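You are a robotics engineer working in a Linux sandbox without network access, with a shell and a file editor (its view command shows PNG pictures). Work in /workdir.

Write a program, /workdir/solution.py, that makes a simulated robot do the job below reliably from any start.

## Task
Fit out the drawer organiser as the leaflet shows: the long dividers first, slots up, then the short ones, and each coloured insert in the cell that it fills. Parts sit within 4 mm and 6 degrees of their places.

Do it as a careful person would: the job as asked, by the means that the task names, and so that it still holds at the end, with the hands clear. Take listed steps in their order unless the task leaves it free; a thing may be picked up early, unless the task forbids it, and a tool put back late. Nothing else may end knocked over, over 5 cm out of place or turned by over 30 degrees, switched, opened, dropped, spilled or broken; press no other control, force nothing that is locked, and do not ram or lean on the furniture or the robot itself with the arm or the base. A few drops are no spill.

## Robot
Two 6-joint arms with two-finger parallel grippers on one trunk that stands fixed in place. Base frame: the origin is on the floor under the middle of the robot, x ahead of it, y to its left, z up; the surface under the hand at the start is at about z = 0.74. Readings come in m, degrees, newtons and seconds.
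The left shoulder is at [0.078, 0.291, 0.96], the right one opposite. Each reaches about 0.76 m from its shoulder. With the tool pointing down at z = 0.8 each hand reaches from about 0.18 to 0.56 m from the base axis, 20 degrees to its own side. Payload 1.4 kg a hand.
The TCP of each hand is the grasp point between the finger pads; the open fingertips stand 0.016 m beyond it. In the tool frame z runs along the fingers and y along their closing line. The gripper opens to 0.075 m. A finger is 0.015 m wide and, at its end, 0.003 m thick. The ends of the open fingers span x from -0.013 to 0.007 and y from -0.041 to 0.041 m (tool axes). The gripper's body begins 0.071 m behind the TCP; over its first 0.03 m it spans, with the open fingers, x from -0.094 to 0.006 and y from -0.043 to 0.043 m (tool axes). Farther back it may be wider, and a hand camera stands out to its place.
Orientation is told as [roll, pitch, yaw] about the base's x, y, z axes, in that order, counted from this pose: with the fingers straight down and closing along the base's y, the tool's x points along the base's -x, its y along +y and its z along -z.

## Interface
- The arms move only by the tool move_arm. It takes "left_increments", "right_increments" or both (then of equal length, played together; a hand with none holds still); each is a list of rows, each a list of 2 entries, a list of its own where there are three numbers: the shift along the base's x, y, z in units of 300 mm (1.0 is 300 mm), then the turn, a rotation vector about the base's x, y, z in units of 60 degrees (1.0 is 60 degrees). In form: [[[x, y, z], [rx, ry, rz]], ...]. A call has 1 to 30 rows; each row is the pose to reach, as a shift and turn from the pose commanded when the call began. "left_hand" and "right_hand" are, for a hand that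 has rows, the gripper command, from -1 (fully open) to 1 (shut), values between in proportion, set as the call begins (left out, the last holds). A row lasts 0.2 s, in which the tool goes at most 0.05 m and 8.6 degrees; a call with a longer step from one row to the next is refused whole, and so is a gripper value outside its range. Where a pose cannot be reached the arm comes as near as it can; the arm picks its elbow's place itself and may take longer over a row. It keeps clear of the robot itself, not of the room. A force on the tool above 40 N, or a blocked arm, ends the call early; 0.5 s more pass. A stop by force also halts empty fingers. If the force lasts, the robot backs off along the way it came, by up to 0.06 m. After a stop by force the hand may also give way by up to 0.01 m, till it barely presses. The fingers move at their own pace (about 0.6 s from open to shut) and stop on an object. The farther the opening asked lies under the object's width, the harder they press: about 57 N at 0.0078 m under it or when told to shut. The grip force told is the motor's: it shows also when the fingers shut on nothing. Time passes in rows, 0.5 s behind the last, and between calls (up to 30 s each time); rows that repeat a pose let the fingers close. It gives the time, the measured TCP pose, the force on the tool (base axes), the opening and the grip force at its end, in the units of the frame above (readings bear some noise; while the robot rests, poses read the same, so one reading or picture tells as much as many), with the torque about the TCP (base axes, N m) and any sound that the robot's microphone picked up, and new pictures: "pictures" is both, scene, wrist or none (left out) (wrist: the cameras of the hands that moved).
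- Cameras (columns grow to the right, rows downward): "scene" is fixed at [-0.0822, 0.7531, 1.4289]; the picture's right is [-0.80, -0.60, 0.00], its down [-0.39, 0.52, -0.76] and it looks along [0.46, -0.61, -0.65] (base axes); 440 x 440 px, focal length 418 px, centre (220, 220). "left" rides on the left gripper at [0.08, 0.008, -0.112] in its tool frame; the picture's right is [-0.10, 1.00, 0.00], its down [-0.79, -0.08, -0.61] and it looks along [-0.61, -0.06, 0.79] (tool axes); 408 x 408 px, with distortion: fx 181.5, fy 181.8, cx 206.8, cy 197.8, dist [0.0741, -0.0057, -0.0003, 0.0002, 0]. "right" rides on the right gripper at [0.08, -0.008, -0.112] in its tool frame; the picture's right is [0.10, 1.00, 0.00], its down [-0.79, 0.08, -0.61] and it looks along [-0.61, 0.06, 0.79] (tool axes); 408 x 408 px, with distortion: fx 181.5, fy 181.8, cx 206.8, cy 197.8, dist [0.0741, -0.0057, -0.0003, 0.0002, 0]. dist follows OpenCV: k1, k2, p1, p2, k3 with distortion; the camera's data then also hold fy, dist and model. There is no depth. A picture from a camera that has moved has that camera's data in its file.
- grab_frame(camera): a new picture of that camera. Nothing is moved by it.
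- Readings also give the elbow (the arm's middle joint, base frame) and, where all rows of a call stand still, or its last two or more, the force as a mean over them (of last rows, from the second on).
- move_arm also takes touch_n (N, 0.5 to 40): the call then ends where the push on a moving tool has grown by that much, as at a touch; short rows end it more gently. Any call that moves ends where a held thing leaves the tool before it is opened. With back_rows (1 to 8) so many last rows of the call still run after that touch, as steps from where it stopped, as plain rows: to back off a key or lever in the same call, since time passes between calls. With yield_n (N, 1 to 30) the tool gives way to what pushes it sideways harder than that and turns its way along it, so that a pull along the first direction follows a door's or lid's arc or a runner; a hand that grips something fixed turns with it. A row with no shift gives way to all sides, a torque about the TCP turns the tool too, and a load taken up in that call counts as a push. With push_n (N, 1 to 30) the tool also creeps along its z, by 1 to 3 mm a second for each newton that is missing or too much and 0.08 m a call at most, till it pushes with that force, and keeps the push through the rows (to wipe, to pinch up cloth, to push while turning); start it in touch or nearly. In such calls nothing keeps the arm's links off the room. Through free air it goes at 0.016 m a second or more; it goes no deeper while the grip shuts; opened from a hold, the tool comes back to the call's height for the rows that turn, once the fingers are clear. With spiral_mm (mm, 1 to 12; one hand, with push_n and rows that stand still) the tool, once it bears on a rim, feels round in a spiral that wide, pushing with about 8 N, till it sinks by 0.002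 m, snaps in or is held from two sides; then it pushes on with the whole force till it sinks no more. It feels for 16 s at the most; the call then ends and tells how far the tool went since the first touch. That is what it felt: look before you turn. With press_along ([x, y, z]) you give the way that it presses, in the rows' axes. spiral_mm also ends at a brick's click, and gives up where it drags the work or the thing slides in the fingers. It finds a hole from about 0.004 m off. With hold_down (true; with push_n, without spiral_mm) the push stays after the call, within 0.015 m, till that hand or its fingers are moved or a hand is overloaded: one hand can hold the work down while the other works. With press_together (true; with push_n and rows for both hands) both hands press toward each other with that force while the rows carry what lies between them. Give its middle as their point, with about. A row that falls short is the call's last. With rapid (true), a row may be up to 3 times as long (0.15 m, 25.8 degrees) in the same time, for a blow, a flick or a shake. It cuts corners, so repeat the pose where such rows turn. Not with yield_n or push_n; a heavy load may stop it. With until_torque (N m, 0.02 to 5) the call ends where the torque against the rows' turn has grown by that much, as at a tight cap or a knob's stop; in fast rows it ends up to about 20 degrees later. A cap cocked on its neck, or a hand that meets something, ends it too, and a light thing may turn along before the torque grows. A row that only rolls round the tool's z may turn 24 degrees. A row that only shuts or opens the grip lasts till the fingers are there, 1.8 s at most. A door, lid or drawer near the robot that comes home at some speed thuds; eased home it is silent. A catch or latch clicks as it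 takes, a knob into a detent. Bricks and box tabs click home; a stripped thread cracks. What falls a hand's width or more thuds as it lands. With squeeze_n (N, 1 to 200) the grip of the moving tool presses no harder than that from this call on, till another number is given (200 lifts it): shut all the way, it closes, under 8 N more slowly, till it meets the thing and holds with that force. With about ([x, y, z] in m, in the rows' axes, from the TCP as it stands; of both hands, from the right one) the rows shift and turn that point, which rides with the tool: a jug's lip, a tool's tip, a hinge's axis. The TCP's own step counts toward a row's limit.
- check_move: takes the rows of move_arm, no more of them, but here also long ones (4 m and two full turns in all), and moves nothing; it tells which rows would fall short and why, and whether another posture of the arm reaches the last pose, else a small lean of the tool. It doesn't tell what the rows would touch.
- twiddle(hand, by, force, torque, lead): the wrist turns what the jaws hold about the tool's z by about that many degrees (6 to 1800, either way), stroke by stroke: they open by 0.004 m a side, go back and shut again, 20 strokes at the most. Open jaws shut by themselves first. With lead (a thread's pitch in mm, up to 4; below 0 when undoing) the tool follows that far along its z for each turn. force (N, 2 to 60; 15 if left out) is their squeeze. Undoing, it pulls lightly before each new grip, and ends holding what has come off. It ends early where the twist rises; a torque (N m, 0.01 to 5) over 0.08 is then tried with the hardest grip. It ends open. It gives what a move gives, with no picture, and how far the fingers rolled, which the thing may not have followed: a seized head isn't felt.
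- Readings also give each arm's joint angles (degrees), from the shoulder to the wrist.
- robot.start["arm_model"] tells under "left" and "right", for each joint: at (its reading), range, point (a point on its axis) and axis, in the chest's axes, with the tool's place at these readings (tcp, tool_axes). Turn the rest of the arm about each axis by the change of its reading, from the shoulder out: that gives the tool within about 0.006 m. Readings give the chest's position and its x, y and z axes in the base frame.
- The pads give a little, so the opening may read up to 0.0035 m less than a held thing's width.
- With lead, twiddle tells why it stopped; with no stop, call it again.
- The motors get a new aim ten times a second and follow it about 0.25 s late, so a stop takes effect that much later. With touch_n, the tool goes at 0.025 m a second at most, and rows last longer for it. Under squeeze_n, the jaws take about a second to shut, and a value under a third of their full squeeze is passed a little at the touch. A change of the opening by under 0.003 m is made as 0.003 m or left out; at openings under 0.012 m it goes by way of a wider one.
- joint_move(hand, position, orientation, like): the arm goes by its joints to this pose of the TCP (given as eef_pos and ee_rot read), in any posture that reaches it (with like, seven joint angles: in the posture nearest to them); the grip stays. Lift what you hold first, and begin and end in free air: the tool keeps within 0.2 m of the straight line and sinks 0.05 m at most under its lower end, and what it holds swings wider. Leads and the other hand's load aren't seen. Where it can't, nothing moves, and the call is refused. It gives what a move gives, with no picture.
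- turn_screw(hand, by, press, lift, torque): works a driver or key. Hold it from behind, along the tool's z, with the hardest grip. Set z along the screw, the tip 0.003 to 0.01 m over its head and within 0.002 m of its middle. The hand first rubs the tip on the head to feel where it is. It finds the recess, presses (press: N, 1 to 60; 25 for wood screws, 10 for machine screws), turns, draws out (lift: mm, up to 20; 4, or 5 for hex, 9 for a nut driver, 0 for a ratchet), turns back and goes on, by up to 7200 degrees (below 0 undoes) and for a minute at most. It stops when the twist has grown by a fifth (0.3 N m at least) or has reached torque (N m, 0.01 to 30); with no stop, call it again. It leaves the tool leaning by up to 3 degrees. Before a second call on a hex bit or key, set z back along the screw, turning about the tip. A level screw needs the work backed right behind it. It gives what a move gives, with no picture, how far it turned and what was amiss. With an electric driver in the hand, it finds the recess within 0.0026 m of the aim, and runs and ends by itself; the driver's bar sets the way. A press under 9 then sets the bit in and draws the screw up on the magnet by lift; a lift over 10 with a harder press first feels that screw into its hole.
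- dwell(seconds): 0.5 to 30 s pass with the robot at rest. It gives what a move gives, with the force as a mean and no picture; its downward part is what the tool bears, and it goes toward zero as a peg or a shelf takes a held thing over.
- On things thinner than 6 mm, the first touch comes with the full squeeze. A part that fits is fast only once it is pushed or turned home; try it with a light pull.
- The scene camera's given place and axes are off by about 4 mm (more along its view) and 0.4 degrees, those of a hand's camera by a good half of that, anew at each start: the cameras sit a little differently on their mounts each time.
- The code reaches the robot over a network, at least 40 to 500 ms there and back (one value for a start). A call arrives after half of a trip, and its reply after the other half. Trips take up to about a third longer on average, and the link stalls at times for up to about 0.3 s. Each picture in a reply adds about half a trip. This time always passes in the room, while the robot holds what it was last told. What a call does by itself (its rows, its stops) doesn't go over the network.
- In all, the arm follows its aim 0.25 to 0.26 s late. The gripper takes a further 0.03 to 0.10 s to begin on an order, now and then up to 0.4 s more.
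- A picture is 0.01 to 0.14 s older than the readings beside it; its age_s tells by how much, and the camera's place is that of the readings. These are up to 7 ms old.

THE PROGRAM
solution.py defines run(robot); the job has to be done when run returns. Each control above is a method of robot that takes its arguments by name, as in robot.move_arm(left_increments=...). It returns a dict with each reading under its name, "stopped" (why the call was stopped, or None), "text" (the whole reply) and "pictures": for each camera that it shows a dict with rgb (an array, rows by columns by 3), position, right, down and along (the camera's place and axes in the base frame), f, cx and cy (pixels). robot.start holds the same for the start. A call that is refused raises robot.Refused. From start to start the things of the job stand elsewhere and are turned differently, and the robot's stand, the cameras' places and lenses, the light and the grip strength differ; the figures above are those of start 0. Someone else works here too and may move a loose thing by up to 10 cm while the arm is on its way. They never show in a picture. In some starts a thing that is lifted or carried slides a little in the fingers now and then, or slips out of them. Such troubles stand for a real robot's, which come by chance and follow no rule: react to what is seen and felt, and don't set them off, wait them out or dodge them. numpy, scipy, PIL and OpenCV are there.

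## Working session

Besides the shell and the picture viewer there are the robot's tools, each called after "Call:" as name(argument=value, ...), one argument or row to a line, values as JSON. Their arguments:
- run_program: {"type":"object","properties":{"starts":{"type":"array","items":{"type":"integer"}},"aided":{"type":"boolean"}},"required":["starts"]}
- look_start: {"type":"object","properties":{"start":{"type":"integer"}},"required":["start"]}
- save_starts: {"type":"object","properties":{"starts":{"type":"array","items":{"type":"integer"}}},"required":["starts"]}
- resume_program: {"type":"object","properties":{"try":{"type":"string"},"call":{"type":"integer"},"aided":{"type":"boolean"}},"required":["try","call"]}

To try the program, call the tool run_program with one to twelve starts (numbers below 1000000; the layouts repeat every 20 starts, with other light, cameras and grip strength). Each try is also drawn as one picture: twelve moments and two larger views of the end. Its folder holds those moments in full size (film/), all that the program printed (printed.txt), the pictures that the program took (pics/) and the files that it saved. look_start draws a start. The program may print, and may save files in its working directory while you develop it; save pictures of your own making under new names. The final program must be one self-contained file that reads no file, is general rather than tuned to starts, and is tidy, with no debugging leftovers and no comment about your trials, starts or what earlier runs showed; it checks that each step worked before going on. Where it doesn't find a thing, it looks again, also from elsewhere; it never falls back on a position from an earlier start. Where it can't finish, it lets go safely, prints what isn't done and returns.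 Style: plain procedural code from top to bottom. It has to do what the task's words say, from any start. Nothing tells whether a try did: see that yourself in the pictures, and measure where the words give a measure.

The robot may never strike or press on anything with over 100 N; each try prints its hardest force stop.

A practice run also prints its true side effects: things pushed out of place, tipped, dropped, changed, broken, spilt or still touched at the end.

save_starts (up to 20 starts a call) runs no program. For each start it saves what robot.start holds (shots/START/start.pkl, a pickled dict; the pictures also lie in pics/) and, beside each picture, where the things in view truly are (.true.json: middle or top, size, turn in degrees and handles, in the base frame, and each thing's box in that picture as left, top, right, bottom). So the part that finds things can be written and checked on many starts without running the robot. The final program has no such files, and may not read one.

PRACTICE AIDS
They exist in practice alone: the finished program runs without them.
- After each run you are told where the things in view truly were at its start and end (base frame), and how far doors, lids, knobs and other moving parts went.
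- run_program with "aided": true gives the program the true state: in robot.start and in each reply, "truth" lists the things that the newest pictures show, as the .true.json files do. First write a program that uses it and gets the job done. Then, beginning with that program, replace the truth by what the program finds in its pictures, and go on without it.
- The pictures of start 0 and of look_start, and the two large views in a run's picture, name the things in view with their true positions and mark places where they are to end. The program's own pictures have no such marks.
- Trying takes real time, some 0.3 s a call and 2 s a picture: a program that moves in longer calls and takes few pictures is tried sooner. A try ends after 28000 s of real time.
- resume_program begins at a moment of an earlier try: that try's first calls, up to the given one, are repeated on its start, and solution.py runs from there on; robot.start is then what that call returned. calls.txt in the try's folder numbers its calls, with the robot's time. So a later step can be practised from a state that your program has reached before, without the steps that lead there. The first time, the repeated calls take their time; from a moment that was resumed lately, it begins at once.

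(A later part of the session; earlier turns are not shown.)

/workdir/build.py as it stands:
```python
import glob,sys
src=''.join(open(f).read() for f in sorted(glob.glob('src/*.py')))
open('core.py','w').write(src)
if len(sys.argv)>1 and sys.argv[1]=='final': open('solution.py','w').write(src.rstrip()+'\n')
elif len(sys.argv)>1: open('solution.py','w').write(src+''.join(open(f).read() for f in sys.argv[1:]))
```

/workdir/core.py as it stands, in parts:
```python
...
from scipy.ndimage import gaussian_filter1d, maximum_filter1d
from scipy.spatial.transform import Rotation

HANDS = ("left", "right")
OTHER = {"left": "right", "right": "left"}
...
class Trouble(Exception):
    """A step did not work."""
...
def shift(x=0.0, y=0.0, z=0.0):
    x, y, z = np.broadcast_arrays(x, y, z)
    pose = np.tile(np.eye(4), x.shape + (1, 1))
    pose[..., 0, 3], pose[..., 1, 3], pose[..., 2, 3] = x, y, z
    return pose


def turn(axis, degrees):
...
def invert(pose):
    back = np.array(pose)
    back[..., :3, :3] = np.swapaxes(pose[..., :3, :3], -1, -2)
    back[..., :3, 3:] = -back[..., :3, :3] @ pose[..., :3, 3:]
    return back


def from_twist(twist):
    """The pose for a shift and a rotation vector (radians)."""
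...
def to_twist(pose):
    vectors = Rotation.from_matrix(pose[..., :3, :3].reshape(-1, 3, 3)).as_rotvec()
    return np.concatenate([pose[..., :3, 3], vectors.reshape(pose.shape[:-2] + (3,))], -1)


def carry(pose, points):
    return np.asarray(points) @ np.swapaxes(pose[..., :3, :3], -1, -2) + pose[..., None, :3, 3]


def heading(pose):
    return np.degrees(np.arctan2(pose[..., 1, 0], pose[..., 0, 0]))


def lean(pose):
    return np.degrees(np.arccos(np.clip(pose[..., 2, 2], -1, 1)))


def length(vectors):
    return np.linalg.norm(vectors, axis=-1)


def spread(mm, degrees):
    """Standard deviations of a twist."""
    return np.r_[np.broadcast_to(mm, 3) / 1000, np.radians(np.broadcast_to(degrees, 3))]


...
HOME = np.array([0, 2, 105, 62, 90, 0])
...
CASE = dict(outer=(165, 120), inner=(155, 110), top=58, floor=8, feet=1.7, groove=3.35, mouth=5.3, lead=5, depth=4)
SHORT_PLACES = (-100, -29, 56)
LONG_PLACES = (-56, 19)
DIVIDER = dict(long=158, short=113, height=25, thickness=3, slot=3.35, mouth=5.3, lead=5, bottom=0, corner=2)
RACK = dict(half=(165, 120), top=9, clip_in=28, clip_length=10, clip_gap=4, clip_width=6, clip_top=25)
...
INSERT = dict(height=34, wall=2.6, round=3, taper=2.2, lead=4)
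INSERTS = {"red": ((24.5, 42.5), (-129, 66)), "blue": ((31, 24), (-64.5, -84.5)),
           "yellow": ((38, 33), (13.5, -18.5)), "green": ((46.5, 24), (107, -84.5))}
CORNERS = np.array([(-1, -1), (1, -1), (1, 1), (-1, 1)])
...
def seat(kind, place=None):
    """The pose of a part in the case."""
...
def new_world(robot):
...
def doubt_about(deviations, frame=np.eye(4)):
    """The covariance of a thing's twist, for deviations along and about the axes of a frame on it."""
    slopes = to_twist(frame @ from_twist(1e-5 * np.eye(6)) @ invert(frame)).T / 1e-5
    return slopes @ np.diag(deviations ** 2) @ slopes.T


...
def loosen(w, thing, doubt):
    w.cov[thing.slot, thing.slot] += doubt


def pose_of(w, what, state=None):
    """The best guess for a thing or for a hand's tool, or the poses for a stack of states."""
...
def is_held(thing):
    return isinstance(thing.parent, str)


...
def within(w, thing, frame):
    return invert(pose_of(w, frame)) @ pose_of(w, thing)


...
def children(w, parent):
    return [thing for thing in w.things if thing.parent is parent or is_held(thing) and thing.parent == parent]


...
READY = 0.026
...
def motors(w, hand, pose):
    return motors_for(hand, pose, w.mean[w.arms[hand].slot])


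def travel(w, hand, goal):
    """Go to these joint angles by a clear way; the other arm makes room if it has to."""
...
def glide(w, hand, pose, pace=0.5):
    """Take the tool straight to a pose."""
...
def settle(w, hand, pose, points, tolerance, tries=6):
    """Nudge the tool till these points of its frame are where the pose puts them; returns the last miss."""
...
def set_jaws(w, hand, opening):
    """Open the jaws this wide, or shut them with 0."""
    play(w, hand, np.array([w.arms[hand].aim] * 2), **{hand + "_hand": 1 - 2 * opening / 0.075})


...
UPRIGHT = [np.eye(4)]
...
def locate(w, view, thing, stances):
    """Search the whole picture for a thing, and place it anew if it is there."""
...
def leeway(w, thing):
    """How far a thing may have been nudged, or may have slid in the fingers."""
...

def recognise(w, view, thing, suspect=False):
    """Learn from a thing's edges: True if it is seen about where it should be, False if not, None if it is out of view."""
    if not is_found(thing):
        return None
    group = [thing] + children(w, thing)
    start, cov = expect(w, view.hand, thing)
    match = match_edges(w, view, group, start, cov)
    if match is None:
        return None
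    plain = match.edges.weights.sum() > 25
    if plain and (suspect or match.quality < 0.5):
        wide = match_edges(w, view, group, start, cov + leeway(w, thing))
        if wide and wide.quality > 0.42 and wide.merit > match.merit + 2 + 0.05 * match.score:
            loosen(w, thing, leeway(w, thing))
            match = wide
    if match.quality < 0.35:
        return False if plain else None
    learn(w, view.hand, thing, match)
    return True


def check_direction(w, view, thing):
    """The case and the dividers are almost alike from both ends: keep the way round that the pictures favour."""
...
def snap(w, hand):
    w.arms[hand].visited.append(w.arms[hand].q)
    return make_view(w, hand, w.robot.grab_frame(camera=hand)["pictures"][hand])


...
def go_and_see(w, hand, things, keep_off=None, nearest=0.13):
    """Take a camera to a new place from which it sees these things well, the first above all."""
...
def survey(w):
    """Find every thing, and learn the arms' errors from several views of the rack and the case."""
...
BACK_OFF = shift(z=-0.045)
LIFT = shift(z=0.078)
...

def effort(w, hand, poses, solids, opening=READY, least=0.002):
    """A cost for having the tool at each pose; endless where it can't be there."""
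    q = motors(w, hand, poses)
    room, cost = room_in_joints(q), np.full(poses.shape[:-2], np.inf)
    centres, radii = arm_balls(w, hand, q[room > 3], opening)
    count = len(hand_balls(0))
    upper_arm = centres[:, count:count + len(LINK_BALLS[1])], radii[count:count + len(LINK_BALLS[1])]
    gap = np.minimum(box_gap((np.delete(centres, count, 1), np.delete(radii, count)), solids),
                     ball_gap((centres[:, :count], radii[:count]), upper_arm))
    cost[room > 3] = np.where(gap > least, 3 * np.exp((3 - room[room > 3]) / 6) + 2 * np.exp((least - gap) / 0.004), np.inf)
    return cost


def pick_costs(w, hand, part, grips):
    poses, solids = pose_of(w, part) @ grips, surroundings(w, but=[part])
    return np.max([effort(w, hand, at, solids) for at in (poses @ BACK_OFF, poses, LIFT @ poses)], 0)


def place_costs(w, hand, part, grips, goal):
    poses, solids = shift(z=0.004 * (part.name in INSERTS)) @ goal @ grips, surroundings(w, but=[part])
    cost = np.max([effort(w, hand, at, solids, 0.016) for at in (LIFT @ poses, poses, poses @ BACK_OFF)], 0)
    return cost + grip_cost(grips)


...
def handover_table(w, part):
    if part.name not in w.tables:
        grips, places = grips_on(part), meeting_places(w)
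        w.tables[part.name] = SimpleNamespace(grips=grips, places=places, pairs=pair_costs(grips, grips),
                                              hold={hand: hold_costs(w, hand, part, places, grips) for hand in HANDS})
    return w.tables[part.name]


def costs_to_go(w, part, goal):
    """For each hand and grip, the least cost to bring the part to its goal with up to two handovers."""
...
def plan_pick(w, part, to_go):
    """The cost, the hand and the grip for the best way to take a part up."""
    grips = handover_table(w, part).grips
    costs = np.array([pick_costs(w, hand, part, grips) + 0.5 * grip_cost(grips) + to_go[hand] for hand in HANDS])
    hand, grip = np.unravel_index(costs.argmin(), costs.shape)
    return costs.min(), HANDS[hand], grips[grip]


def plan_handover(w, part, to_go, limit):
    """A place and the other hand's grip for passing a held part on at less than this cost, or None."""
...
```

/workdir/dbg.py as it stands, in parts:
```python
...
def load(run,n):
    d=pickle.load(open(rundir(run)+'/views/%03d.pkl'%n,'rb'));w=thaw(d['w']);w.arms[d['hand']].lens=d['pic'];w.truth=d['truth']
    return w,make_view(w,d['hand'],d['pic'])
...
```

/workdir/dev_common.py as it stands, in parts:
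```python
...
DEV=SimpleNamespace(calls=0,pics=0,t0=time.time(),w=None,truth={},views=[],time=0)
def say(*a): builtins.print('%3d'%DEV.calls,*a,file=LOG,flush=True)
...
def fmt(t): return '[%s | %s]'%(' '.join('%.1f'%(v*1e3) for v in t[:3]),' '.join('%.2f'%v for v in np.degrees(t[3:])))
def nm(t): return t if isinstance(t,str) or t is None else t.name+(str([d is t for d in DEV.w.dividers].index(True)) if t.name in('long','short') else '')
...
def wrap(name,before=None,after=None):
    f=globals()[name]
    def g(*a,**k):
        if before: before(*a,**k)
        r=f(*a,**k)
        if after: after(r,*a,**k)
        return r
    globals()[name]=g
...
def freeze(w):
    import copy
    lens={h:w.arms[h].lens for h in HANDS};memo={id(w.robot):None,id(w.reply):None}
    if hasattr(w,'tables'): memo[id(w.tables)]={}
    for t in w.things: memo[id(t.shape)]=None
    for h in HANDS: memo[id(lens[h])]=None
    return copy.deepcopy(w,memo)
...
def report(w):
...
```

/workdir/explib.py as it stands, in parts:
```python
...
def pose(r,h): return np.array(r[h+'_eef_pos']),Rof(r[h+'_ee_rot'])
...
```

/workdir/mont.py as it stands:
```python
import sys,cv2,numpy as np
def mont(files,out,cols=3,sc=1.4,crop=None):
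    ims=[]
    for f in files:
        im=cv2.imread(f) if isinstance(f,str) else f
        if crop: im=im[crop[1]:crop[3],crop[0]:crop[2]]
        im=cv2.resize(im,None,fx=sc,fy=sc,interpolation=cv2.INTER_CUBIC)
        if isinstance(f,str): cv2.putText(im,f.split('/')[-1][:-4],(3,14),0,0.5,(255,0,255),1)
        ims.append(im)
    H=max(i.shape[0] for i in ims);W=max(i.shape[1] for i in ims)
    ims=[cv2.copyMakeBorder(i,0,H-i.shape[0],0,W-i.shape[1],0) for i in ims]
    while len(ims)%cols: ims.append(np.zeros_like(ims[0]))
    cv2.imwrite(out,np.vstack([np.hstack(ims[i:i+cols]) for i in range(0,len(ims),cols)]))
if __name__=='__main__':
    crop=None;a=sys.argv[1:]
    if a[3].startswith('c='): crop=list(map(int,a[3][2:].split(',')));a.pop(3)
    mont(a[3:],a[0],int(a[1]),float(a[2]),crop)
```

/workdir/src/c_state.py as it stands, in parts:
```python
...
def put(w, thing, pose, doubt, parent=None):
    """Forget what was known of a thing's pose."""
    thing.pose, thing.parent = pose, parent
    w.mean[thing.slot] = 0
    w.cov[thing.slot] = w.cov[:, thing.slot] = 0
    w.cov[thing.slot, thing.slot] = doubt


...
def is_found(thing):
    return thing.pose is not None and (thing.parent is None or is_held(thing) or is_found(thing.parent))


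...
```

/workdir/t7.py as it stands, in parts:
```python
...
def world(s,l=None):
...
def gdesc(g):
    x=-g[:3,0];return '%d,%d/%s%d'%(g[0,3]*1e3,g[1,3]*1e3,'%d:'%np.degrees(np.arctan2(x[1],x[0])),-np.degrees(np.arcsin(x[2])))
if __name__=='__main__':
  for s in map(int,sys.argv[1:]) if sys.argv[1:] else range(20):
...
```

```bash
cd /workdir; cat > t8.py <<'E'
from t7 import *
import itertools
Z=np.zeros((6,6))
def sim(w,part,goal,to_go):
    c,h,g=plan_pick(w,part,to_go)
    if not np.isfinite(c): return 'NO PICK (pickable %s)'%[int(np.isfinite(pick_costs(w,hh,part,w.tables[part.name].grips)).sum()) for hh in HANDS]
    out='%.1f %s %s'%(c,h[0],gdesc(g));put(w,part,invert(g),Z,h)
    for k in range(4):
        d=place_costs(w,h,part,g[None],goal)[0];r=plan_handover(w,part,to_go,d)
        if r is None:
            if not np.isfinite(d): out+=' STUCK'
            break
        h=OTHER[h];g=r[1];put(w,part,invert(g),Z,h);out+=' >%s %s'%(h[0],gdesc(g))
    return out
def whole(w):
    P={t.name:t for t in w.things};jobs=[('long',p) for p in LONG_PLACES]+[('short',p) for p in SHORT_PLACES]+[(c,None) for c in INSERTS];c0=w.case.pose;out=[]
    for d in (0,.02,.04,.06,.08,.1):
        w.case.pose=shift(-d)@c0
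        if max(min(place_costs(w,h,P[k],handover_table(w,P[k]).grips,w.case.pose@seat(k,p)).min() for h in HANDS) for k,p in jobs)<1.7:break
    for kind,places in(('long',LONG_PLACES),('short',SHORT_PLACES)):
        parts=[t for t in w.dividers if t.name==kind];tg=[costs_to_go(w,parts[0],w.case.pose@seat(kind,p)) for p in places]
        C=np.array([[plan_pick(w,t,g)[0] for t in parts] for g in tg]);perm=min(itertools.permutations(range(len(parts))),key=lambda p:C[range(len(p)),p].sum())
        for p,j,g in zip(places,perm,tg):
            out.append(kind[0].upper()+':'+sim(w,parts[j],w.case.pose@seat(kind,p),g));put(w,parts[j],seat(kind,p),Z,w.case)
    for t in w.inserts:
        if not is_found(t):continue
        goals=[w.case.pose@seat(t.name)@turn('z',a) for a in(0,180)];tg=[costs_to_go(w,t,g) for g in goals];j=np.argmin([plan_pick(w,t,g)[0] for g in tg])
        out.append(t.name+':'+sim(w,t,goals[j],tg[j]));put(w,t,seat(t.name),Z,w.case)
    return d,out
if __name__=='__main__':
  for s in map(int,sys.argv[1:]) if sys.argv[1:] else range(20):
    w=world(s);t0=time.time();d,out=whole(w);print(s,'pull',d,'%.0fs'%(time.time()-t0),' | '.join(out),flush=True)
E
export OMP_NUM_THREADS=1 OPENBLAS_NUM_THREADS=1; (python3 t8.py 0 1 2 3 4 5 6 7 8 9 > /tmp/a.txt &  python3 t8.py 10 11 12 13 14 15 16 17 18 19 > /tmp/b.txt; wait); cat /tmp/a.txt /tmp/b.txt
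```

```text
0 pull 0 12s L:0.2 l 0,0/0:-14 | L:4.0 l -60,0/180:0 | S:0.4 l -30,0/0:0 | S:0.4 l -30,0/0:0 | S:7.1 l 75,0/180:-24 >r -15,0/0:-48 | red:2.4 l -23,-21/90:-40 | blue:3.2 r -12,22/0:-32 | yellow:1.7 r 0,31/180:-14 | green:1.4 r 0,22/180:0
1 pull 0 12s L:0.9 l -15,0/0:-32 | L:8.2 l -135,0/180:-14 >r 75,0/180:-24 | S:0.6 l -15,0/0:-24 | S:1.3 l -15,0/0:-32 | S:6.8 l 45,0/180:-48 >r -15,0/0:-40 | red:1.9 r -23,21/-90:-24 | blue:1.6 r 0,-22/0:-14 | yellow:2.1 r 0,31/180:-32 | green:1.5 r 0,-22/0:-14
2 pull 0.06 12s L:5.8 l 75,0/180:-48 >r -45,0/0:-14 | L:2.9 l -60,0/0:-48 | S:1.7 l 60,0/180:-24 | S:6.8 l -90,0/0:-48 >r 60,0/0:0 | S:10.1 l -90,0/0:-48 >r 90,0/180:25 | red:1.7 r -23,0/-90:-14 | blue:2.5 r -12,22/0:-40 | yellow:3.4 r 18,31/180:-48 | green:1.9 r -24,22/0:-24
3 pull 0 12s L:7.7 l -75,0/180:0 >r 75,0/180:-48 | L:0.3 l 0,0/0:-14 | S:0.4 l -30,0/0:0 | S:0.5 l -15,0/0:-14 | S:6.6 r 60,0/180:-48 >l -15,0/0:-40 | red:2.1 r 23,-21/89:-32 | blue:1.5 r 0,-22/0:-14 | yellow:1.7 r 0,31/0:-14 | green:1.4 r 0,-22/0:0
4 pull 0 11s L:6.5 l 105,0/180:-14 >r -45,0/0:-32 | L:0.2 l 0,0/0:0 | S:0.3 l -15,0/180:-14 | S:1.6 l 45,0/0:0 | S:1.2 l 45,0/0:0 | red:1.6 r 23,0/-90:-14 | blue:1.6 r 0,22/180:-14 | yellow:1.7 r 0,31/180:-14 | green:1.7 r 24,22/180:-14
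5 pull 0 11s L:3.8 l 75,0/0:0 | L:0.3 l 0,0/180:-14 | S:6.3 l -75,0/0:-32 >r 60,0/180:-24 | S:6.2 l -75,0/0:-32 >r 60,0/180:-24 | S:0.3 l -15,0/180:-14 | red:1.5 r 23,0/-90:0 | blue:1.6 r -29,0/-90:-14 | yellow:1.8 r 18,31/180:-14 | green:2.6 r -45,0/-90:-32
6 pull 0.04 12s L:0.2 l 0,0/180:-14 | L:5.8 l -75,0/0:-48 >r 30,0/180:-24 | S:3.2 l -30,0/0:-40 | S:0.6 l -30,0/0:-14 | S:11.6 l 30,0/180:-14 >r -90,0/0:-48 >l 75,0/0:-14 | red:2.9 r 7,41/180:-40 | blue:2.8 r 12,22/180:-48 | yellow:2.1 r 0,-31/0:-32 | green:1.7 r 0,-22/0:-14
7 pull 0 10s L:0.3 l 0,0/180:-14 | L:5.9 l -75,0/0:-48 >r 30,0/180:-24 | S:2.1 l -15,0/0:-48 | S:0.9 l -30,0/0:-24 | S:7.5 l 90,0/180:-40 >r -75,0/180:0 | red:2.3 r 0,41/180:-32 | blue:1.8 r 12,22/180:-24 | yellow:1.8 r -18,31/0:-14 | green:1.4 r 0,-22/0:0
8 pull 0 12s L:1.2 l -15,0/0:-32 | L:8.4 l -120,0/180:-14 >r 75,0/180:-32 | S:0.7 l -15,0/0:-24 | S:1.4 l -15,0/0:-32 | S:6.1 l 75,0/180:-48 >r -30,0/0:-24 | red:2.7 r 23,0/89:-48 | blue:1.6 r 0,-22/0:-14 | yellow:1.7 r 0,-31/180:-14 | green:1.4 r 0,-22/0:0
9 pull 0 11s L:3.3 l -60,0/180:0 | L:0.2 l 0,0/0:-14 | S:8.1 l -90,0/0:-24 >r 45,0/0:13 | S:0.3 l -15,0/180:-14 | S:8.4 l 90,0/0:0 >r -90,0/0:-24 | red:1.5 r 23,0/89:0 | blue:1.4 r 0,-22/180:0 | yellow:1.7 r 18,31/180:0 | green:2.0 r -45,0/90:-14
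10 pull 0.04 12s L:5.8 l 75,0/180:-48 >r -45,0/0:-14 | L:2.8 l -60,0/0:-48 | S:1.8 l 60,0/180:-32 | S:7.0 l -90,0/0:-48 >r 60,0/0:0 | S:10.4 l -90,0/0:-48 >r 90,0/180:25 | red:1.6 r 23,0/89:-14 | blue:2.3 r -12,-22/0:-40 | yellow:2.9 r 18,31/180:-48 | green:2.0 r -24,-22/0:-24
11 pull 0 11s L:0.2 l 0,0/180:-14 | L:6.3 l -75,0/0:-40 >r 30,0/180:-32 | S:1.9 r 60,0/180:-32 | S:0.7 l -15,0/0:-24 | S:0.5 l -15,0/0:-14 | red:1.6 r -23,-21/90:0 | blue:1.6 r 0,22/180:-14 | yellow:1.9 r 36,14/-90:-14 | green:1.4 r 0,-22/0:0
12 pull 0 11s L:0.5 l -15,0/0:-14 | L:8.8 l -75,0/180:-14 >r 90,0/180:-48 | S:0.5 l -15,0/0:-14 | S:0.6 l -15,0/0:-24 | S:6.1 l 90,0/180:-48 >r -30,0/0:-14 | red:2.8 r 23,-21/89:-48 | blue:1.9 r -29,-6/90:-24 | yellow:1.7 r 0,31/0:-14 | green:1.4 r 0,-22/0:0
13 pull 0 11s L:0.2 l 0,0/0:-14 | L:7.9 l -135,0/180:-14 >r 75,0/180:-32 | S:0.5 l -15,0/0:-14 | S:0.5 l -30,0/0:-14 | S:7.0 l 75,0/180:-24 >r -15,0/0:-48 | red:2.3 l -23,21/-90:-40 | blue:1.5 r -12,22/0:0 | yellow:1.7 r 0,31/0:-14 | green:1.4 r 0,22/180:0
14 pull 0 11s L:2.5 l 0,0/180:0 | L:2.1 l -45,0/0:-40 | S:0.5 l -15,0/0:-14 | S:0.5 l -30,0/0:-14 | S:6.2 l 90,0/180:-40 >r -15,0/0:-32 | red:2.1 l -23,21/-90:-32 | blue:2.0 r 12,-22/180:-32 | yellow:2.2 r 36,0/89:-32 | green:2.3 r 0,-22/180:-40
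15 pull 0 10s L:7.5 l 135,0/180:-40 >r -60,0/180:-14 | L:1.3 l -15,0/0:-32 | S:0.5 l -15,0/0:-14 | S:0.6 l -15,0/0:-24 | S:5.9 l 90,0/180:-48 >r -30,0/0:-14 | red:2.7 r 23,0/89:-48 | blue:1.7 r -12,-22/0:-14 | yellow:2.3 r -36,-14/90:-32 | green:1.4 r 0,22/0:0
16 pull 0 10s L:6.4 l 90,0/180:-32 >r -45,0/180:13 | L:1.5 l -45,0/0:-32 | S:0.5 l -15,0/0:-14 | S:1.0 l -15,0/0:-32 | S:6.0 l 75,0/180:-48 >r -30,0/0:-24 | red:1.8 r 23,0/89:-24 | blue:1.8 r -12,22/0:-24 | yellow:2.1 r 0,31/180:-32 | green:1.5 r 0,-22/0:0
17 pull 0.04 11s L:3.6 l 15,0/180:0 | L:1.8 l -45,0/0:-32 | S:0.5 l -15,0/0:-14 | S:0.5 l -30,0/0:-14 | S:6.1 l 90,0/180:-40 >r -15,0/0:-32 | red:4.2 l 0,41/180:-40 | blue:2.3 r -29,0/-90:-40 | yellow:2.2 r 18,-31/180:-32 | green:2.0 r 0,-22/180:-32
18 pull 0 11s L:0.2 l 0,0/0:0 | L:3.6 l -60,0/180:0 | S:0.4 l -30,0/0:0 | S:0.4 l -30,0/0:0 | S:7.0 l 90,0/180:-24 >r -15,0/0:-40 | red:2.5 l 0,-41/0:-40 | blue:1.6 r 0,-22/0:-14 | yellow:1.6 r 0,-31/180:0 | green:1.4 r 0,-22/0:0
19 pull 0 11s L:6.1 l 75,0/180:-32 >r -45,0/0:-32 | L:2.5 l 30,0/0:0 | S:6.1 l -60,0/0:-40 >r 60,0/180:-24 | S:6.1 l -60,0/0:-40 >r 60,0/180:-24 | S:0.6 l -15,0/180:-24 | red:1.4 r 23,0/-90:0 | blue:1.8 r 29,0/89:-24 | yellow:1.9 r 0,-31/180:-24 | green:3.1 r 45,-6/89:-48
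```

```bash
cd /workdir; python3 - <<'E'
import cv2
from mont import mont
import pickle,numpy as np
log=pickle.load(open('runs/006_start3/log.pkl','rb'))
ims=[]
for i in (11,12):
    ims.append(cv2.resize(log[i]['pictures']['left']['rgb'][:280,150:260,::-1],None,fx=3,fy=3,interpolation=cv2.INTER_CUBIC));ims.append(cv2.imread(f'v/r{i}.png')[:840,450:780])
mont(ims,'v/a.png',4,1)
E
```

```text
(no output)
```

View /workdir/v/a.png

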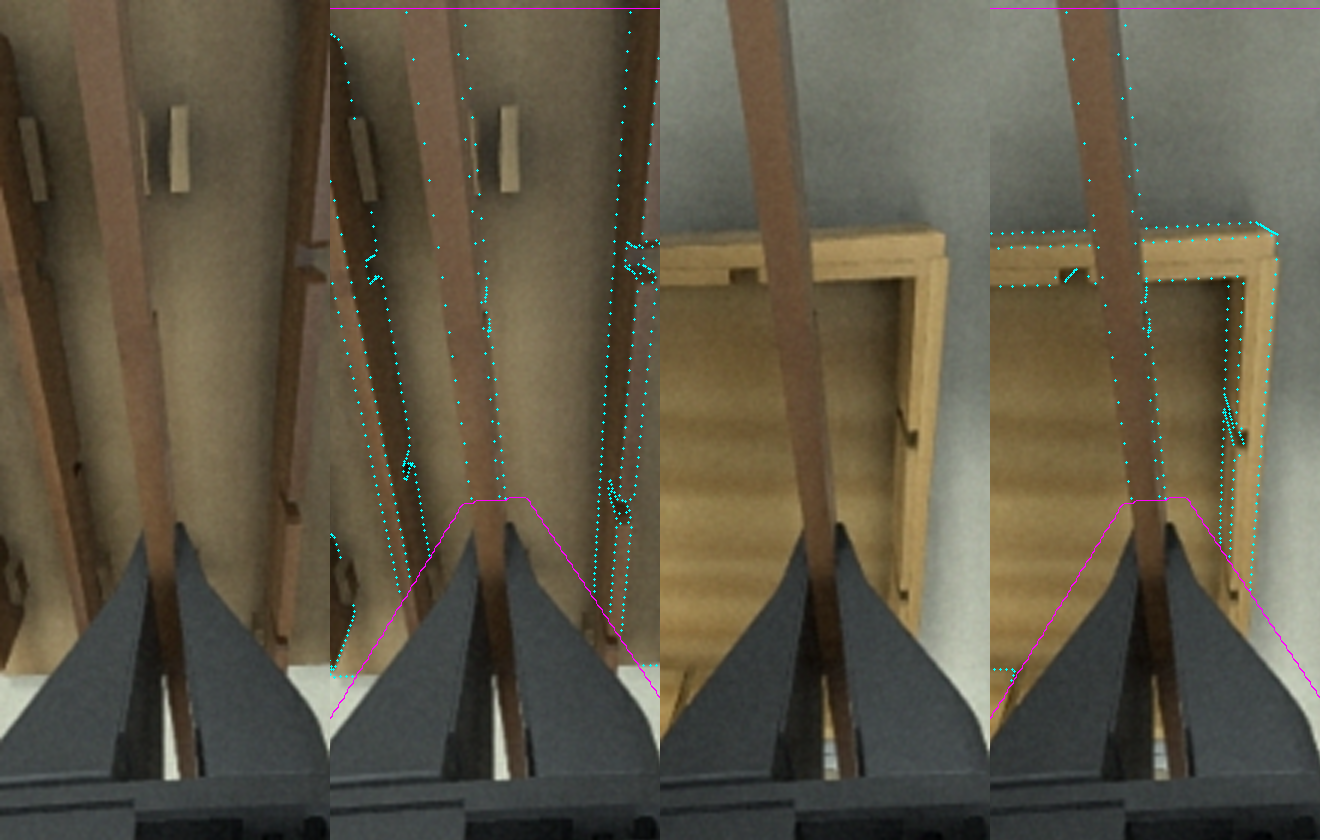

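```bash
cd /workdir; python3 - <<'E'
s=open('src/h_plan.py').read()
s=s.replace("q[room > 3], opening)","q[room > 1], opening)").replace('''    cost[room > 3] = np.where(gap > least, 3 * np.exp((3 - room[room > 3]) / 6) + 2 * np.exp((least - gap) / 0.004), np.inf)''',
'''    cost[room > 1] = np.where(gap > least, 3 * np.exp((6 - room[room > 1]) / 4) + 6 * np.exp((least - gap) / 0.002), np.inf)''')
s=s.replace("least=0.002):","least=0.0):").replace("shift(z=0.004 * (part.name in INSERTS)) @ goal","shift(z=0.005 * (part.name in INSERTS)) @ goal")
open('src/h_plan.py','w').write(s)
s=open('src/g_find.py').read()
s=s.replace('''def recognise(w, view, thing, suspect=False):''','''def recognise(w, view, thing, suspect=False, but=None):''')
s=s.replace('''    group = [thing] + children(w, thing)
    start, cov''','''    group = [thing] + [child for child in children(w, thing) if child is not but and child.name not in INSERTS]
    start, cov''')
s=s.replace("    if match.quality < 0.35:","    if match.quality < (0.2 if thing.parent == view.hand else 0.35):")
open('src/g_find.py','w').write(s)
E
cat > src/i_work.py <<'E'
# ---------------------------------------------------------------- handling the parts

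TIPS = np.array([(0, 0, 0.016), (0.02, 0, 0), (-0.02, 0, 0)])
DEPTH = (CASE["top"] - CASE["floor"]) / 1000
NARROW = 0.016


def thickness(part):
    return (INSERT["wall"] if part.name in INSERTS else 2 * DIVIDER["thickness"]) / 1000


def feet(part):
    """The lower corners of a part."""
    return np.c_[CORNERS * part.shape.bounds[1, :2], [part.shape.bounds[0, 2]] * 4]


def lose(w, part):
    put(w, part, None, np.zeros((6, 6)))
    raise Trouble(f"the {part.name} part is not where it should be")


def check_hold(w, part):
    if not 0.4 * thickness(part) < w.arms[part.parent].opening < thickness(part) + 0.003:
        lose(w, part)


def study(w, view, part):
    """Learn from the things that stand still, then see whether the part is where it should be."""
    for thing in (w.case, w.rack):
        if recognise(w, view, thing, but=part) is False and thing is w.case:
            locate(w, view, thing, UPRIGHT)
    return recognise(w, view, part, suspect=True)


def take(w, hand, part, grip):
    """Shut a hand on a part."""
    set_jaws(w, hand, READY)
    for _ in range(4):
        aim = pose_of(w, part) @ grip
        travel(w, hand, motors(w, hand, aim @ BACK_OFF))
        if not study(w, snap(w, hand), part) and not is_held(part):
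            lose(w, part)
        if length(carry(pose_of(w, part) @ grip, TIPS) - carry(aim, TIPS)).max() < 0.005:
            break
    settle(w, hand, pose_of(w, part) @ grip @ shift(z=-0.032), TIPS, 0.003)
    for _ in range(3):
        settle(w, hand, pose_of(w, part) @ grip, TIPS, 0.0018, tries=3)
        study(w, snap(w, hand), part)
        if length(carry(pose_of(w, part) @ grip, TIPS) - carry(pose_of(w, hand), TIPS)).max() < 0.0035:
            break
    else:
        raise Trouble(f"the {hand} hand does not get to the {part.name} part")
    set_jaws(w, hand, 0)
    if not 0.4 * thickness(part) < w.arms[hand].opening < thickness(part) + 0.003:
        raise Trouble(f"the {hand} hand missed the {part.name} part")


def now_held(w, hand, part, grip):
    """The pads have turned the part flat between them; along them it is where it was seen."""
    slid = to_twist(invert(grip) @ invert(within(w, part, hand))) * [1, 0, 1, 0, 1, 0]
    grip = grip @ from_twist(slid)
    put(w, part, invert(grip), doubt_about(spread([1.5, 0.8, 1.5], [0.7, 1, 0.7]), grip), hand)


def let_go(w, hand, opening=NARROW):
    set_jaws(w, hand, opening)
    w.arms[hand].bias[:] = 0
    glide(w, hand, pose_of(w, hand) @ BACK_OFF)


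def pick(w, hand, part, grip):
    take(w, hand, part, grip)
    above = LIFT @ pose_of(w, hand)
    now_held(w, hand, part, grip)
    glide(w, hand, above)
    check_hold(w, part)
    study(w, snap(w, hand), part)


def inspect(w, part, keep_off=None):
    """The other hand looks at a held part from the side."""
    things = [part] if keep_off is None else [part, w.case]
    for _ in range(3):
        view = go_and_see(w, OTHER[part.parent], things, keep_off)
        check_hold(w, part)
        if view and study(w, view, part):
            if part.name not in INSERTS:
                check_direction(w, view, part)
            return True
    return False


def hand_over(w, part, place, grip):
    giver, taker = part.parent, OTHER[part.parent]
    travel(w, giver, motors(w, giver, place @ invert(within(w, part, giver))))
    inspect(w, part)
    study(w, snap(w, giver), part)
    take(w, taker, part, grip)
    now_held(w, taker, part, grip)
    let_go(w, giver, READY)
    check_hold(w, part)
    study(w, snap(w, giver), part)


def lower(w, part, goal):
    """Set a held part into its seat in the case."""
    hand = part.parent

    def tool(height):
        return shift(z=height) @ pose_of(w, w.case) @ goal @ invert(within(w, part, hand))

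    def misses(height):
        return carry(within(w, part, w.case), feet(part)) - carry(shift(z=height) @ goal, feet(part))

    def push(height, enough):
        for extra in (0, 0.006, 0.014):
            glide(w, hand, tool(height - extra), pace=0.25)
            check_hold(w, part)
            if misses(enough)[:, 2].max() < 0:
                return True
        return False

    travel(w, hand, motors(w, hand, tool(LIFT[2, 3])))
    watched = inspect(w, part, keep_off=motors(w, hand, tool(0)))
    for attempt in range(5):
        for _ in range(4):
            study(w, snap(w, hand), part)
            if np.abs(misses(DEPTH + 0.004) * [1, 1, 0.5]).max() < 0.0012:
                break
            settle(w, hand, tool(DEPTH + 0.004), carry(within(w, part, hand), feet(part)), 0.0011)
            if watched:
                study(w, snap(w, OTHER[hand]), part)
        if push(DEPTH - 0.012, DEPTH - 0.007) and push(0.002 if part.name in INSERTS else -0.002, 0.008 if part.name in INSERTS else 0.003):
            break
        glide(w, hand, tool(DEPTH + 0.012))
        loosen(w, w.case, 0.1 * leeway(w, w.case))
        loosen(w, part, 0.2 * leeway(w, part))
        watched = inspect(w, part, keep_off=motors(w, hand, tool(0)))
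    else:
        raise Trouble(f"the {part.name} part does not go in")
    put(w, part, goal, doubt_about(spread([1, 0.7, 1.5], [0.7, 0.5, 0.4] if part.name not in INSERTS else 1.5)), w.case)
    loosen(w, w.case, 0.1 * leeway(w, w.case))
    let_go(w, hand)
    return any([study(w, snap(w, eye), part) for eye in ((hand, OTHER[hand]) if watched else (hand,))])


def is_seated(w, part, goals):
    if not is_found(part) or part.parent is not w.case:
        return False
    corners = carry(within(w, part, w.case), np.vstack([feet(part), -feet(part)]))
    return any(np.abs(corners - carry(goal, np.vstack([feet(part), -feet(part)]))).max() < 0.0035 for goal in goals)


def bring(w, part, goal):
    """Take a part from where it is to this pose in the case."""
    to_go = costs_to_go(w, part, pose_of(w, w.case) @ goal)
    if not is_held(part):
        cost, hand, grip = plan_pick(w, part, to_go)
        if not np.isfinite(cost):
            raise Trouble(f"no way to take the {part.name} part")
        pick(w, hand, part, grip)
    for _ in range(4):
        direct = place_costs(w, part.parent, part, invert(within(w, part, part.parent))[None], pose_of(w, w.case) @ goal)[0]
        handover = plan_handover(w, part, to_go, direct)
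        if handover:
            hand_over(w, part, *handover)
        elif np.isfinite(direct):
            return lower(w, part, goal)
        else:
            break
    raise Trouble(f"no way to bring the {part.name} part to its place")


def choose(w, open_seats):
    """The part and the pose for the first of these seats, so that the others can be filled easily too."""
    seats = [seat for seat in open_seats if seat.kind == open_seats[0].kind]
    parts = [part for part in w.dividers + w.inserts if part.name == seats[0].kind and not any(part is seat.part for seat in w.seats)]
    to_go = [[costs_to_go(w, parts[0], pose_of(w, w.case) @ goal) for goal in seat.goals] for seat in seats]
    costs = np.minimum([[[plan_pick(w, part, way)[0] for way in ways] for part in parts] for ways in to_go], 100)
    first = linear_sum_assignment(costs.min(2))[1][0]
    return parts[first], seats[0].goals[costs[0, first].argmin()]


def run(robot):
    w = new_world(robot)
    w.seats = [SimpleNamespace(kind=kind, goals=[seat(kind, place)], part=None)
               for kind, places in (("long", LONG_PLACES), ("short", SHORT_PLACES)) for place in places]
    w.seats += [SimpleNamespace(kind=colour, goals=[seat(colour), seat(colour) @ turn("z", 180)], part=None) for colour in INSERTS]
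    survey(w)
    for i, job in enumerate(w.seats):
        part, goal = choose(w, w.seats[i:])
        bring(w, part, goal)
        print(job.kind, is_seated(w, part, job.goals))
        job.part = part
    for hand in HANDS:
        travel(w, hand, HOME)
E
sed -i 's/^from scipy.spatial.transform import Rotation/from scipy.optimize import linear_sum_assignment\nfrom scipy.spatial.transform import Rotation/' src/a_base.py
cat > dev_run.py <<'E'
def gdesc(g):
    x=-g[:3,0];return '%d,%d,%d/%s%d'%(g[0,3]*1e3,g[1,3]*1e3,g[2,3]*1e3,'%d:'%np.degrees(np.arctan2(x[1],x[0])),-np.degrees(np.arcsin(x[2])))
wrap('take',before=lambda w,h,p,g:say('TAKE',h,nm(p),gdesc(g)),after=lambda r,w,h,p,g:say('  shut',w.arms[h].opening))
wrap('hand_over',before=lambda w,p,pl,g:say('HANDOVER',nm(p),pl[:3,3],'hd %.0f lean %.0f'%(heading(pl),lean(pl))))
wrap('lower',before=lambda w,p,g:say('LOWER',nm(p),p.parent,gdesc(invert(within(w,p,p.parent))),g[:2,3]*1e3) or setattr(DEV,'low',(p,g)),after=lambda r,w,p,g:say('LOWERED',r,fmt(to_twist(invert(g)@within(w,p,w.case)))) or setattr(DEV,'low',None))
wrap('settle',after=lambda r,w,h,*a,**k:say('  settled',h,'%.1f'%(r*1e3),'bias',w.arms[h].bias))
def _gl(r,w,h,pose,pace=.5):
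    if getattr(DEV,'low',None) and is_held(DEV.low[0]) and pace==.25:
        p,g=DEV.low;m=(carry(invert(g)@within(w,p,w.case),feet(p))-feet(p))*1e3
        say('  push feet',m[0].round(1),m[2].round(1),'F',DEV.reply[h+'_ft_force'],'lead',w.arms[h].aim-w.arms[h].q)
wrap('glide',after=_gl)
_run=run
def run(robot):
    try: _run(robot)
    except Exception: say(traceback.format_exc(limit=-5))
    report(DEV.w);pickle.dump(freeze(DEV.w),open('world.pkl','wb'))
E
python3 build.py dev_common.py dev_run.py; python3 -m pyflakes core.py 2>&1 | head
```

```text
python3.13: No module named pyflakes
```

Call:
run_program(
  starts=[3],
  aided=true,
)

```text
start 3: the program ran to its end; ended at 364 s after 287 calls; force stops 0; side effects: do cross4 is still touched; picture: runs/011_start3/film.png
truly, at the start (base frame, m): bamboo case middle [0.414, -0.024, 0.769], turned -92.0 degrees; long divider middle [0.399, 0.408, 0.774], turned 7.0 degrees; long divider middle [0.405, 0.361, 0.774], turned -173.0 degrees; short divider middle [0.41, 0.313, 0.774], turned 7.0 degrees; short divider middle [0.416, 0.265, 0.774], turned 7.0 degrees; short divider middle [0.421, 0.218, 0.774], turned -173.0 degrees; red insert middle [0.407, -0.355, 0.783], turned -172.0 degrees; yellow insert middle [0.538, -0.363, 0.783], turned 46.0 degrees; green insert middle [0.288, -0.454, 0.778], turned -56.0 degrees; blue insert middle [0.512, -0.259, 0.783], turned -17.0 degrees; bin board middle [0.444, -0.374, 0.744], turned -80.0 degrees; divider board middle [0.41, 0.313, 0.752], turned -83.0 degrees
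truly, at the end (base frame, m): bamboo case middle [0.414, -0.024, 0.769], turned -92.0 degrees; long divider middle [0.359, -0.022, 0.773], turned -92.0 degrees; long divider middle [0.434, -0.024, 0.773], turned -92.0 degrees; short divider middle [0.415, 0.006, 0.773], turned -2.0 degrees; short divider middle [0.418, 0.077, 0.773], turned -2.0 degrees; short divider middle [0.412, -0.079, 0.806], turned -1.0 degrees; red insert middle [0.407, -0.355, 0.783], turned -172.0 degrees; yellow insert middle [0.538, -0.363, 0.783], turned 46.0 degrees; green insert middle [0.288, -0.454, 0.778], turned -56.0 degrees; blue insert middle [0.512, -0.259, 0.783], turned -17.0 degrees; leaflet middle [0.715, -0.03, 0.873], turned -86.0 degrees; bin board middle [0.444, -0.374, 0.744], turned -80.0 degrees; divider board middle [0.41, 0.313, 0.752], turned -83.0 degrees
long True
long True
short True
short True
```

```bash
cd /workdir; grep -v -e learn -e snap runs/011_start3/log.txt | cut -c1-200 | head -150
```

```text
  6     locate rack True
  6     locate case True
  9     locate red True
  9     locate blue True
  9     locate yellow True
  9     locate green False
 11     locate green False
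 13     locate green False
 15     locate green True
 18     votes long0 17.2 6
 18     votes long1 10.2 -174
 18     votes short2 2.3 6
 18     votes short3 -0.3 6
 18     votes short4 4.8 -174
 21     votes long0 58.9 6
 21     votes long1 39.9 -174
 21     votes short2 8.4 6
 21     votes short3 0.0 6
 21     votes short4 3.8 -174
 21     NOT SEEN yellow
 23     votes long0 95.8 7
 23     votes long1 76.2 -173
 23     votes short2 13.1 7
 23     votes short3 -0.1 7
 23     votes short4 3.8 -173
 26     votes case 94.7 -92
 28     votes case 177.2 -92
 31     votes case 278.9 -92
 33     votes case 367.3 -92
 35     votes case 423.2 -92
 36 TAKE left long0 0,0,14/0:-14
 40   settled left 2.7 bias [ 0.1   0.09 -0.01 -0.15 -0.04  0.04]
 42   settled left 0.8 bias [ 0.05  0.06 -0.05 -0.3   0.    0.12]
 44   shut 0.0052
 46 LOWER long0 left 0,0,14/0:-14 [  0. -56.]
 49     votes long0 137.7 -92
 52   settled left 0.9 bias [-0.04 -0.03 -0.04 -0.18 -0.02  0.01]
 55   push feet [ 0.8 -0.7 39. ] [ 0.8 -0.5 39. ] F [-0.5, 0.1, 2.6] lead [-0.31  0.63  0.56 -0.79 -0.38 -0.46]
 56   push feet [-0.3 -1.1  0. ] [-0.3 -0.1 -1.2] F [-1.3, 0.0, 4.7] lead [-0.29  0.55  0.88 -1.36 -0.34 -0.56]
 60 LOWERED True [-0.7 -0.2 -0.2 | 0.04 0.15 0.03]
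 60 TAKE left long1 -75,0,14/180:0
 64   settled left 1.6 bias [ 0.05 -0.1   0.31 -0.2   0.09  0.08]
 65   settled left 1.2 bias [ 0.07  0.    0.33 -0.29  0.16  0.05]
 67   shut 0.0052
 69 LOWER long1 left -74,0,16/-179:0 [ 0. 19.]
 72     votes long1 109.8 -92
 79   settled left 2.3 bias [ 0.   -0.45  0.01 -0.48 -0.47 -0.  ]
 87   settled left 2.5 bias [ 0.15 -0.61 -0.01 -0.48 -0.4   0.15]
 93   settled left 0.7 bias [ 0.03 -0.47 -0.1  -0.33 -0.33  0.06]
 96   push feet [ 0.7  1.9 49.7] [ 0.6  3.9 51.4] F [0.2, 1.1, 6.0] lead [ 0.23  1.36  1.2  -2.15  0.1  -0.01]
 97   push feet [ 0.9  2.  49.5] [ 0.8  4.1 51.7] F [4.6, -2.0, 9.7] lead [ 0.26  1.95  1.57 -3.    0.15 -0.5 ]
 98   push feet [ 1.1  2.1 48.7] [ 1.   4.2 50.8] F [4.4, -2.8, 13.0] lead [ 0.24  2.64  2.11 -4.14  0.1  -0.49]
101     votes long1 149.1 -92
108   settled left 1.9 bias [-0.12 -0.22 -0.17 -0.43 -0.42  0.31]
111   push feet [ 0.2  0.4 40.8] [ 0.2  0.5 41.2] F [0.3, -0.6, 1.6] lead [-0.29  0.65  0.58 -1.27  0.1   0.5 ]
112   push feet [ 1.  -0.3 -0.2] [ 1.1 -0.7  0.9] F [1.1, 0.4, 4.4] lead [ 0.05  0.78  0.12 -0.86  0.14  0.41]
116 LOWERED True [-0.6 -0.2 0.0 | 0.09 0.05 0.01]
116 TAKE left short3 -15,0,14/0:-14
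120   settled left 0.9 bias [-0.09 -0.06  0.12 -0.17 -0.11 -0.12]
121   settled left 1.3 bias [-0.09 -0.02  0.12 -0.25 -0.24 -0.18]
123   shut 0.005
125 LOWER short3 left -14,0,14/0:-14 [-100.    0.]
128     votes short3 19.7 -2
133   settled left 1.1 bias [-0.12 -0.04 -0.25  0.01 -0.13 -0.1 ]
136   push feet [ 0.6  0.5 39.2] [ 0.6  0.7 38. ] F [-0.4, 0.5, 1.2] lead [ 0.16  0.3   0.88 -1.16  0.24  0.19]
137   push feet [0.4 0.5 0.5] [0.4 0.5 0.1] F [1.3, -1.3, 3.1] lead [ 0.15  0.75  0.56 -1.07  0.2   0.19]
141 LOWERED True [-1.2 -0.7 1.4 | 0.42 0.46 0.80]
141 TAKE left short2 -15,0,14/0:-14
145   settled left 2.4 bias [-0.11 -0.08  0.11 -0.03  0.03 -0.02]
146   settled left 1.0 bias [-0.11 -0.03  0.08 -0.09 -0.02 -0.04]
148   shut 0.005
150 LOWER short2 left -15,0,13/0:-13 [-29.   0.]
153     votes short2 32.9 -2
160   settled left 2.1 bias [ 0.09 -0.23  0.28 -0.27  0.07  0.05]
166   settled left 0.4 bias [ 0.13 -0.26 -0.21  0.09  0.09  0.02]
169   push feet [-0.1 -0.4 41. ] [-0.1  0.1 41.2] F [0.0, -0.7, 2.2] lead [-0.14  0.69  0.42 -0.82 -0.34 -0.27]
170   push feet [-0.8 -0.8  2.1] [-0.9 -0.6  0.5] F [0.3, -0.4, 3.2] lead [-0.27  0.28  1.3  -1.83 -0.29 -0.38]
174 LOWERED True [-0.6 0.4 0.3 | 0.11 -0.10 -0.02]
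174 TAKE left short4 60,0,14/180:-48
180   settled left 2.8 bias [-0.13 -0.11 -0.05  0.19 -0.01 -0.08]
182   settled left 0.5 bias [-0.33  0.1   0.04 -0.38 -0.29 -0.11]
183     NOT SEEN short4
184   shut 0.005
186 HANDOVER short4 [0.42 0.02 0.94] hd 87 lean 19
189     votes short4 24.6 87
190 TAKE right short4 -30,0,14/0:-32
195   settled right 2.0 bias [ 0.09  0.01 -0.09 -0.28  0.01  0.13]
196   settled right 1.5 bias [ 0.11  0.02 -0.12 -0.38  0.05  0.16]
198   shut 0.005
201 LOWER short4 right -30,-2,16/2:-30 [56.  0.]
204     votes short4 50.2 -0
207   settled right 0.7 bias [ 0.15 -0.03 -0.24 -0.22  0.3   0.09]
211   settled right 0.9 bias [ 0.2  -0.23 -0.26 -0.14  0.39  0.09]
214   push feet [ 2.   3.  47.4] [ 2.   3.7 50.3] F [-0.3, 0.8, 9.0] lead [ 0.1   1.63  0.99 -1.91  0.44 -0.19]
215   push feet [ 2.4  2.7 46.9] [ 2.3  3.7 50.6] F [-1.5, 0.2, 12.5] lead [-0.27  2.44  1.36 -2.92 -0.41 -0.08]
216   push feet [ 2.7  2.3 46.4] [ 2.6  3.9 50.5] F [-4.3, -1.8, 16.8] lead [-0.24  3.56  1.81 -4.33 -0.36  0.68]
219     votes short4 69.3 -2
222   settled right 1.1 bias [ 0.2  -0.44 -0.03 -0.12  0.42  0.2 ]
230   settled right 1.0 bias [-0.   -0.29 -0.08 -0.33  0.34  0.28]
233   push feet [ 1.8  1.9 49.1] [ 1.8  1.7 51.2] F [-0.8, 0.2, 10.7] lead [ 0.26  1.89  1.15 -2.41 -0.01  0.4 ]
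234   push feet [ 2.8  2.7 47.5] [ 2.7  3.1 50.8] F [-3.0, -0.6, 12.1] lead [ 0.15  2.51  1.46 -3.02 -0.11  0.51]
235   push feet [ 3.   2.8 46.4] [ 2.9  3.5 51.4] F [-3.7, -1.2, 17.9] lead [ 0.02  3.63  1.8  -4.28 -0.56  0.55]
238     votes short4 89.7 -2
245   settled right 2.6 bias [ 0.02 -0.3  -0.29 -0.34  0.33  0.09]
253   settled right 1.4 bias [ 0.01 -0.43 -0.03 -0.41  0.34  0.1 ]
256   push feet [ 1.7  3.1 47.7] [ 1.7  3.9 50.3] F [-0.2, 0.3, 10.1] lead [ 0.03  1.48  1.25 -2.28 -0.14 -0.12]
257   push feet [ 2.4  2.1 47.4] [ 2.3  3.8 50.8] F [-2.6, 0.1, 12.4] lead [-0.3   2.41  1.46 -3.11 -0.18  0.19]
258   push feet [ 3.   2.4 46.3] [ 2.9  3.5 50.9] F [-4.6, -2.5, 17.1] lead [-0.32  3.52  1.78 -4.3  -0.38  0.56]
261     votes short4 107.9 -2
267   settled right 0.9 bias [ 0.01 -0.29 -0.2  -0.38  0.15 -0.01]
270   push feet [ 2.7  2.4 47.2] [ 2.7  2.1 50.4] F [-2.0, 0.4, 9.0] lead [-0.19  1.68  0.83 -1.85 -0.42 -0.26]
271   push feet [ 3.   2.2 46.7] [ 3.   2.  50.3] F [-2.6, 0.0, 11.7] lead [-0.19  2.5   1.2  -2.94 -0.39 -0.22]
272   push feet [ 3.3  2.4 45.4] [ 3.2  2.8 50.2] F [-9.0, -3.0, 17.1] lead [-0.33  3.57  1.55 -4.13 -0.7  -0.1 ]
275     votes short4 130.9 -2
279   settled right 0.6 bias [ 0.05 -0.11 -0.28 -0.36  0.27  0.04]
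282   push feet [ 2.1 -0.1 43.9] [ 2.   0.5 48.4] F [-3.1, -0.5, 6.3] lead [ 0.06  1.73  0.05 -1.01 -0.07  0.59]
283   push feet [ 0.9  0.1 39.5] [ 0.8  1.1 42.9] F [-5.2, -2.3, 6.4] lead [-0.41  1.86  0.26 -1.76 -0.86  0.47]
284   push feet [-0.7  0.5 26.8] [-0.7  1.1 30.6] F [-11.8, -3.5, 26.1] lead [-0.69  5.42  1.36 -6.49 -1.19  0.21]
285   push feet [-0.4  0.5 25.5] [-0.5  1.4 30.5] F [-13.3, -5.0, 28.7] lead [-0.93  6.22  1.48 -7.46 -1.62  0.27]
286   push feet [-1.  -1.2 21.2] [-1.2  1.2 26.6] F [-19.0, -7.7, 31.7] lead [-1.06  7.04  1.38 -8.29 -2.05  0.73]
287 Traceback (most recent call last):
  File "solution.py", line 836, in follow
    if not play(w, hand, np.array(aims)):
           ~~~~^^^^^^^^^^^^^^^^^^^^^^^^^
  File "solution.py", line 817, in play
    reply = w.robot.move_arm(**{hand + "_increments": np.stack([shifts, turns], 1).tolist()}, **options)
  File "solution.py", line 1421, in f
    DEV.calls+=1;rep=getattr(s.r,k)(**a);s.take(rep)
                     ~~~~~~~~~~~~~~^^^^^
           ~~~~~~~~~~~~^^
Refused: row 1 steps farther than a row can; nothing moved

287   true case [  3.71   0.7  -30.67] yaw 0.3 lean 0.1/0
287   true rack [  3.     0.73 -12.03] yaw 89.6 lean 0.1/0
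287   true long0 [ 2.62  1.04 -1.75] yaw 0.3 lean 0.2/0
287   true long1 [ 2.56  0.58 -1.69] yaw 0.3 lean 0.2/0
287   true short2 [ 2.97  0.07 -1.24] yaw 0.3 lean 0.3/0
287   true short3 [ 1.37 -1.01 -0.03] yaw 1.1 lean 0.7/0
287   true short4 [  2.36   0.23 -10.89] yaw -0.0 lean 1.9/8
287   true red [ 2.23  0.67 -3.12] yaw 181.2 lean 1.2/0
287   true blue [ 3.37 -1.14 -2.91] yaw 182.0 lean 1.1/0
287   true yellow [ 2.7  -4.67 -2.98] yaw 92.0 lean 1.8/0
287   true green [ 1.71  5.61 -1.91] yaw 177.6 lean 13.1/12
287 leaflet [{'name': 'leaflet', 'centre': [0.715, -0.03, 0.873], 'size': [0.42, 0.193, 0.265], 'yaw': -86.0, 'tilt': 0, 'foot_top_z': [0.74, 1.005]}] [{'name': 'bin board', 'centre': [0.444, -0.374, 
287 left [-0.15  0.78  0.13 -0.28 -0.48  2.38  2.35  1.73 -1.07  0.31 -1.31  0.59 -0.28 -2.71  0.08  0.01 -0.02  0.03  0.01  0.46  0.85]
287 right [-0.07  0.36 -0.18 -1.52 -0.94  0.01 -2.46 -1.81 -1.94  0.19 -1.19 -0.65 -0.67  1.82 -0.16 -0.12 -0.48  0.05  0.09  0.41  0.46]
```

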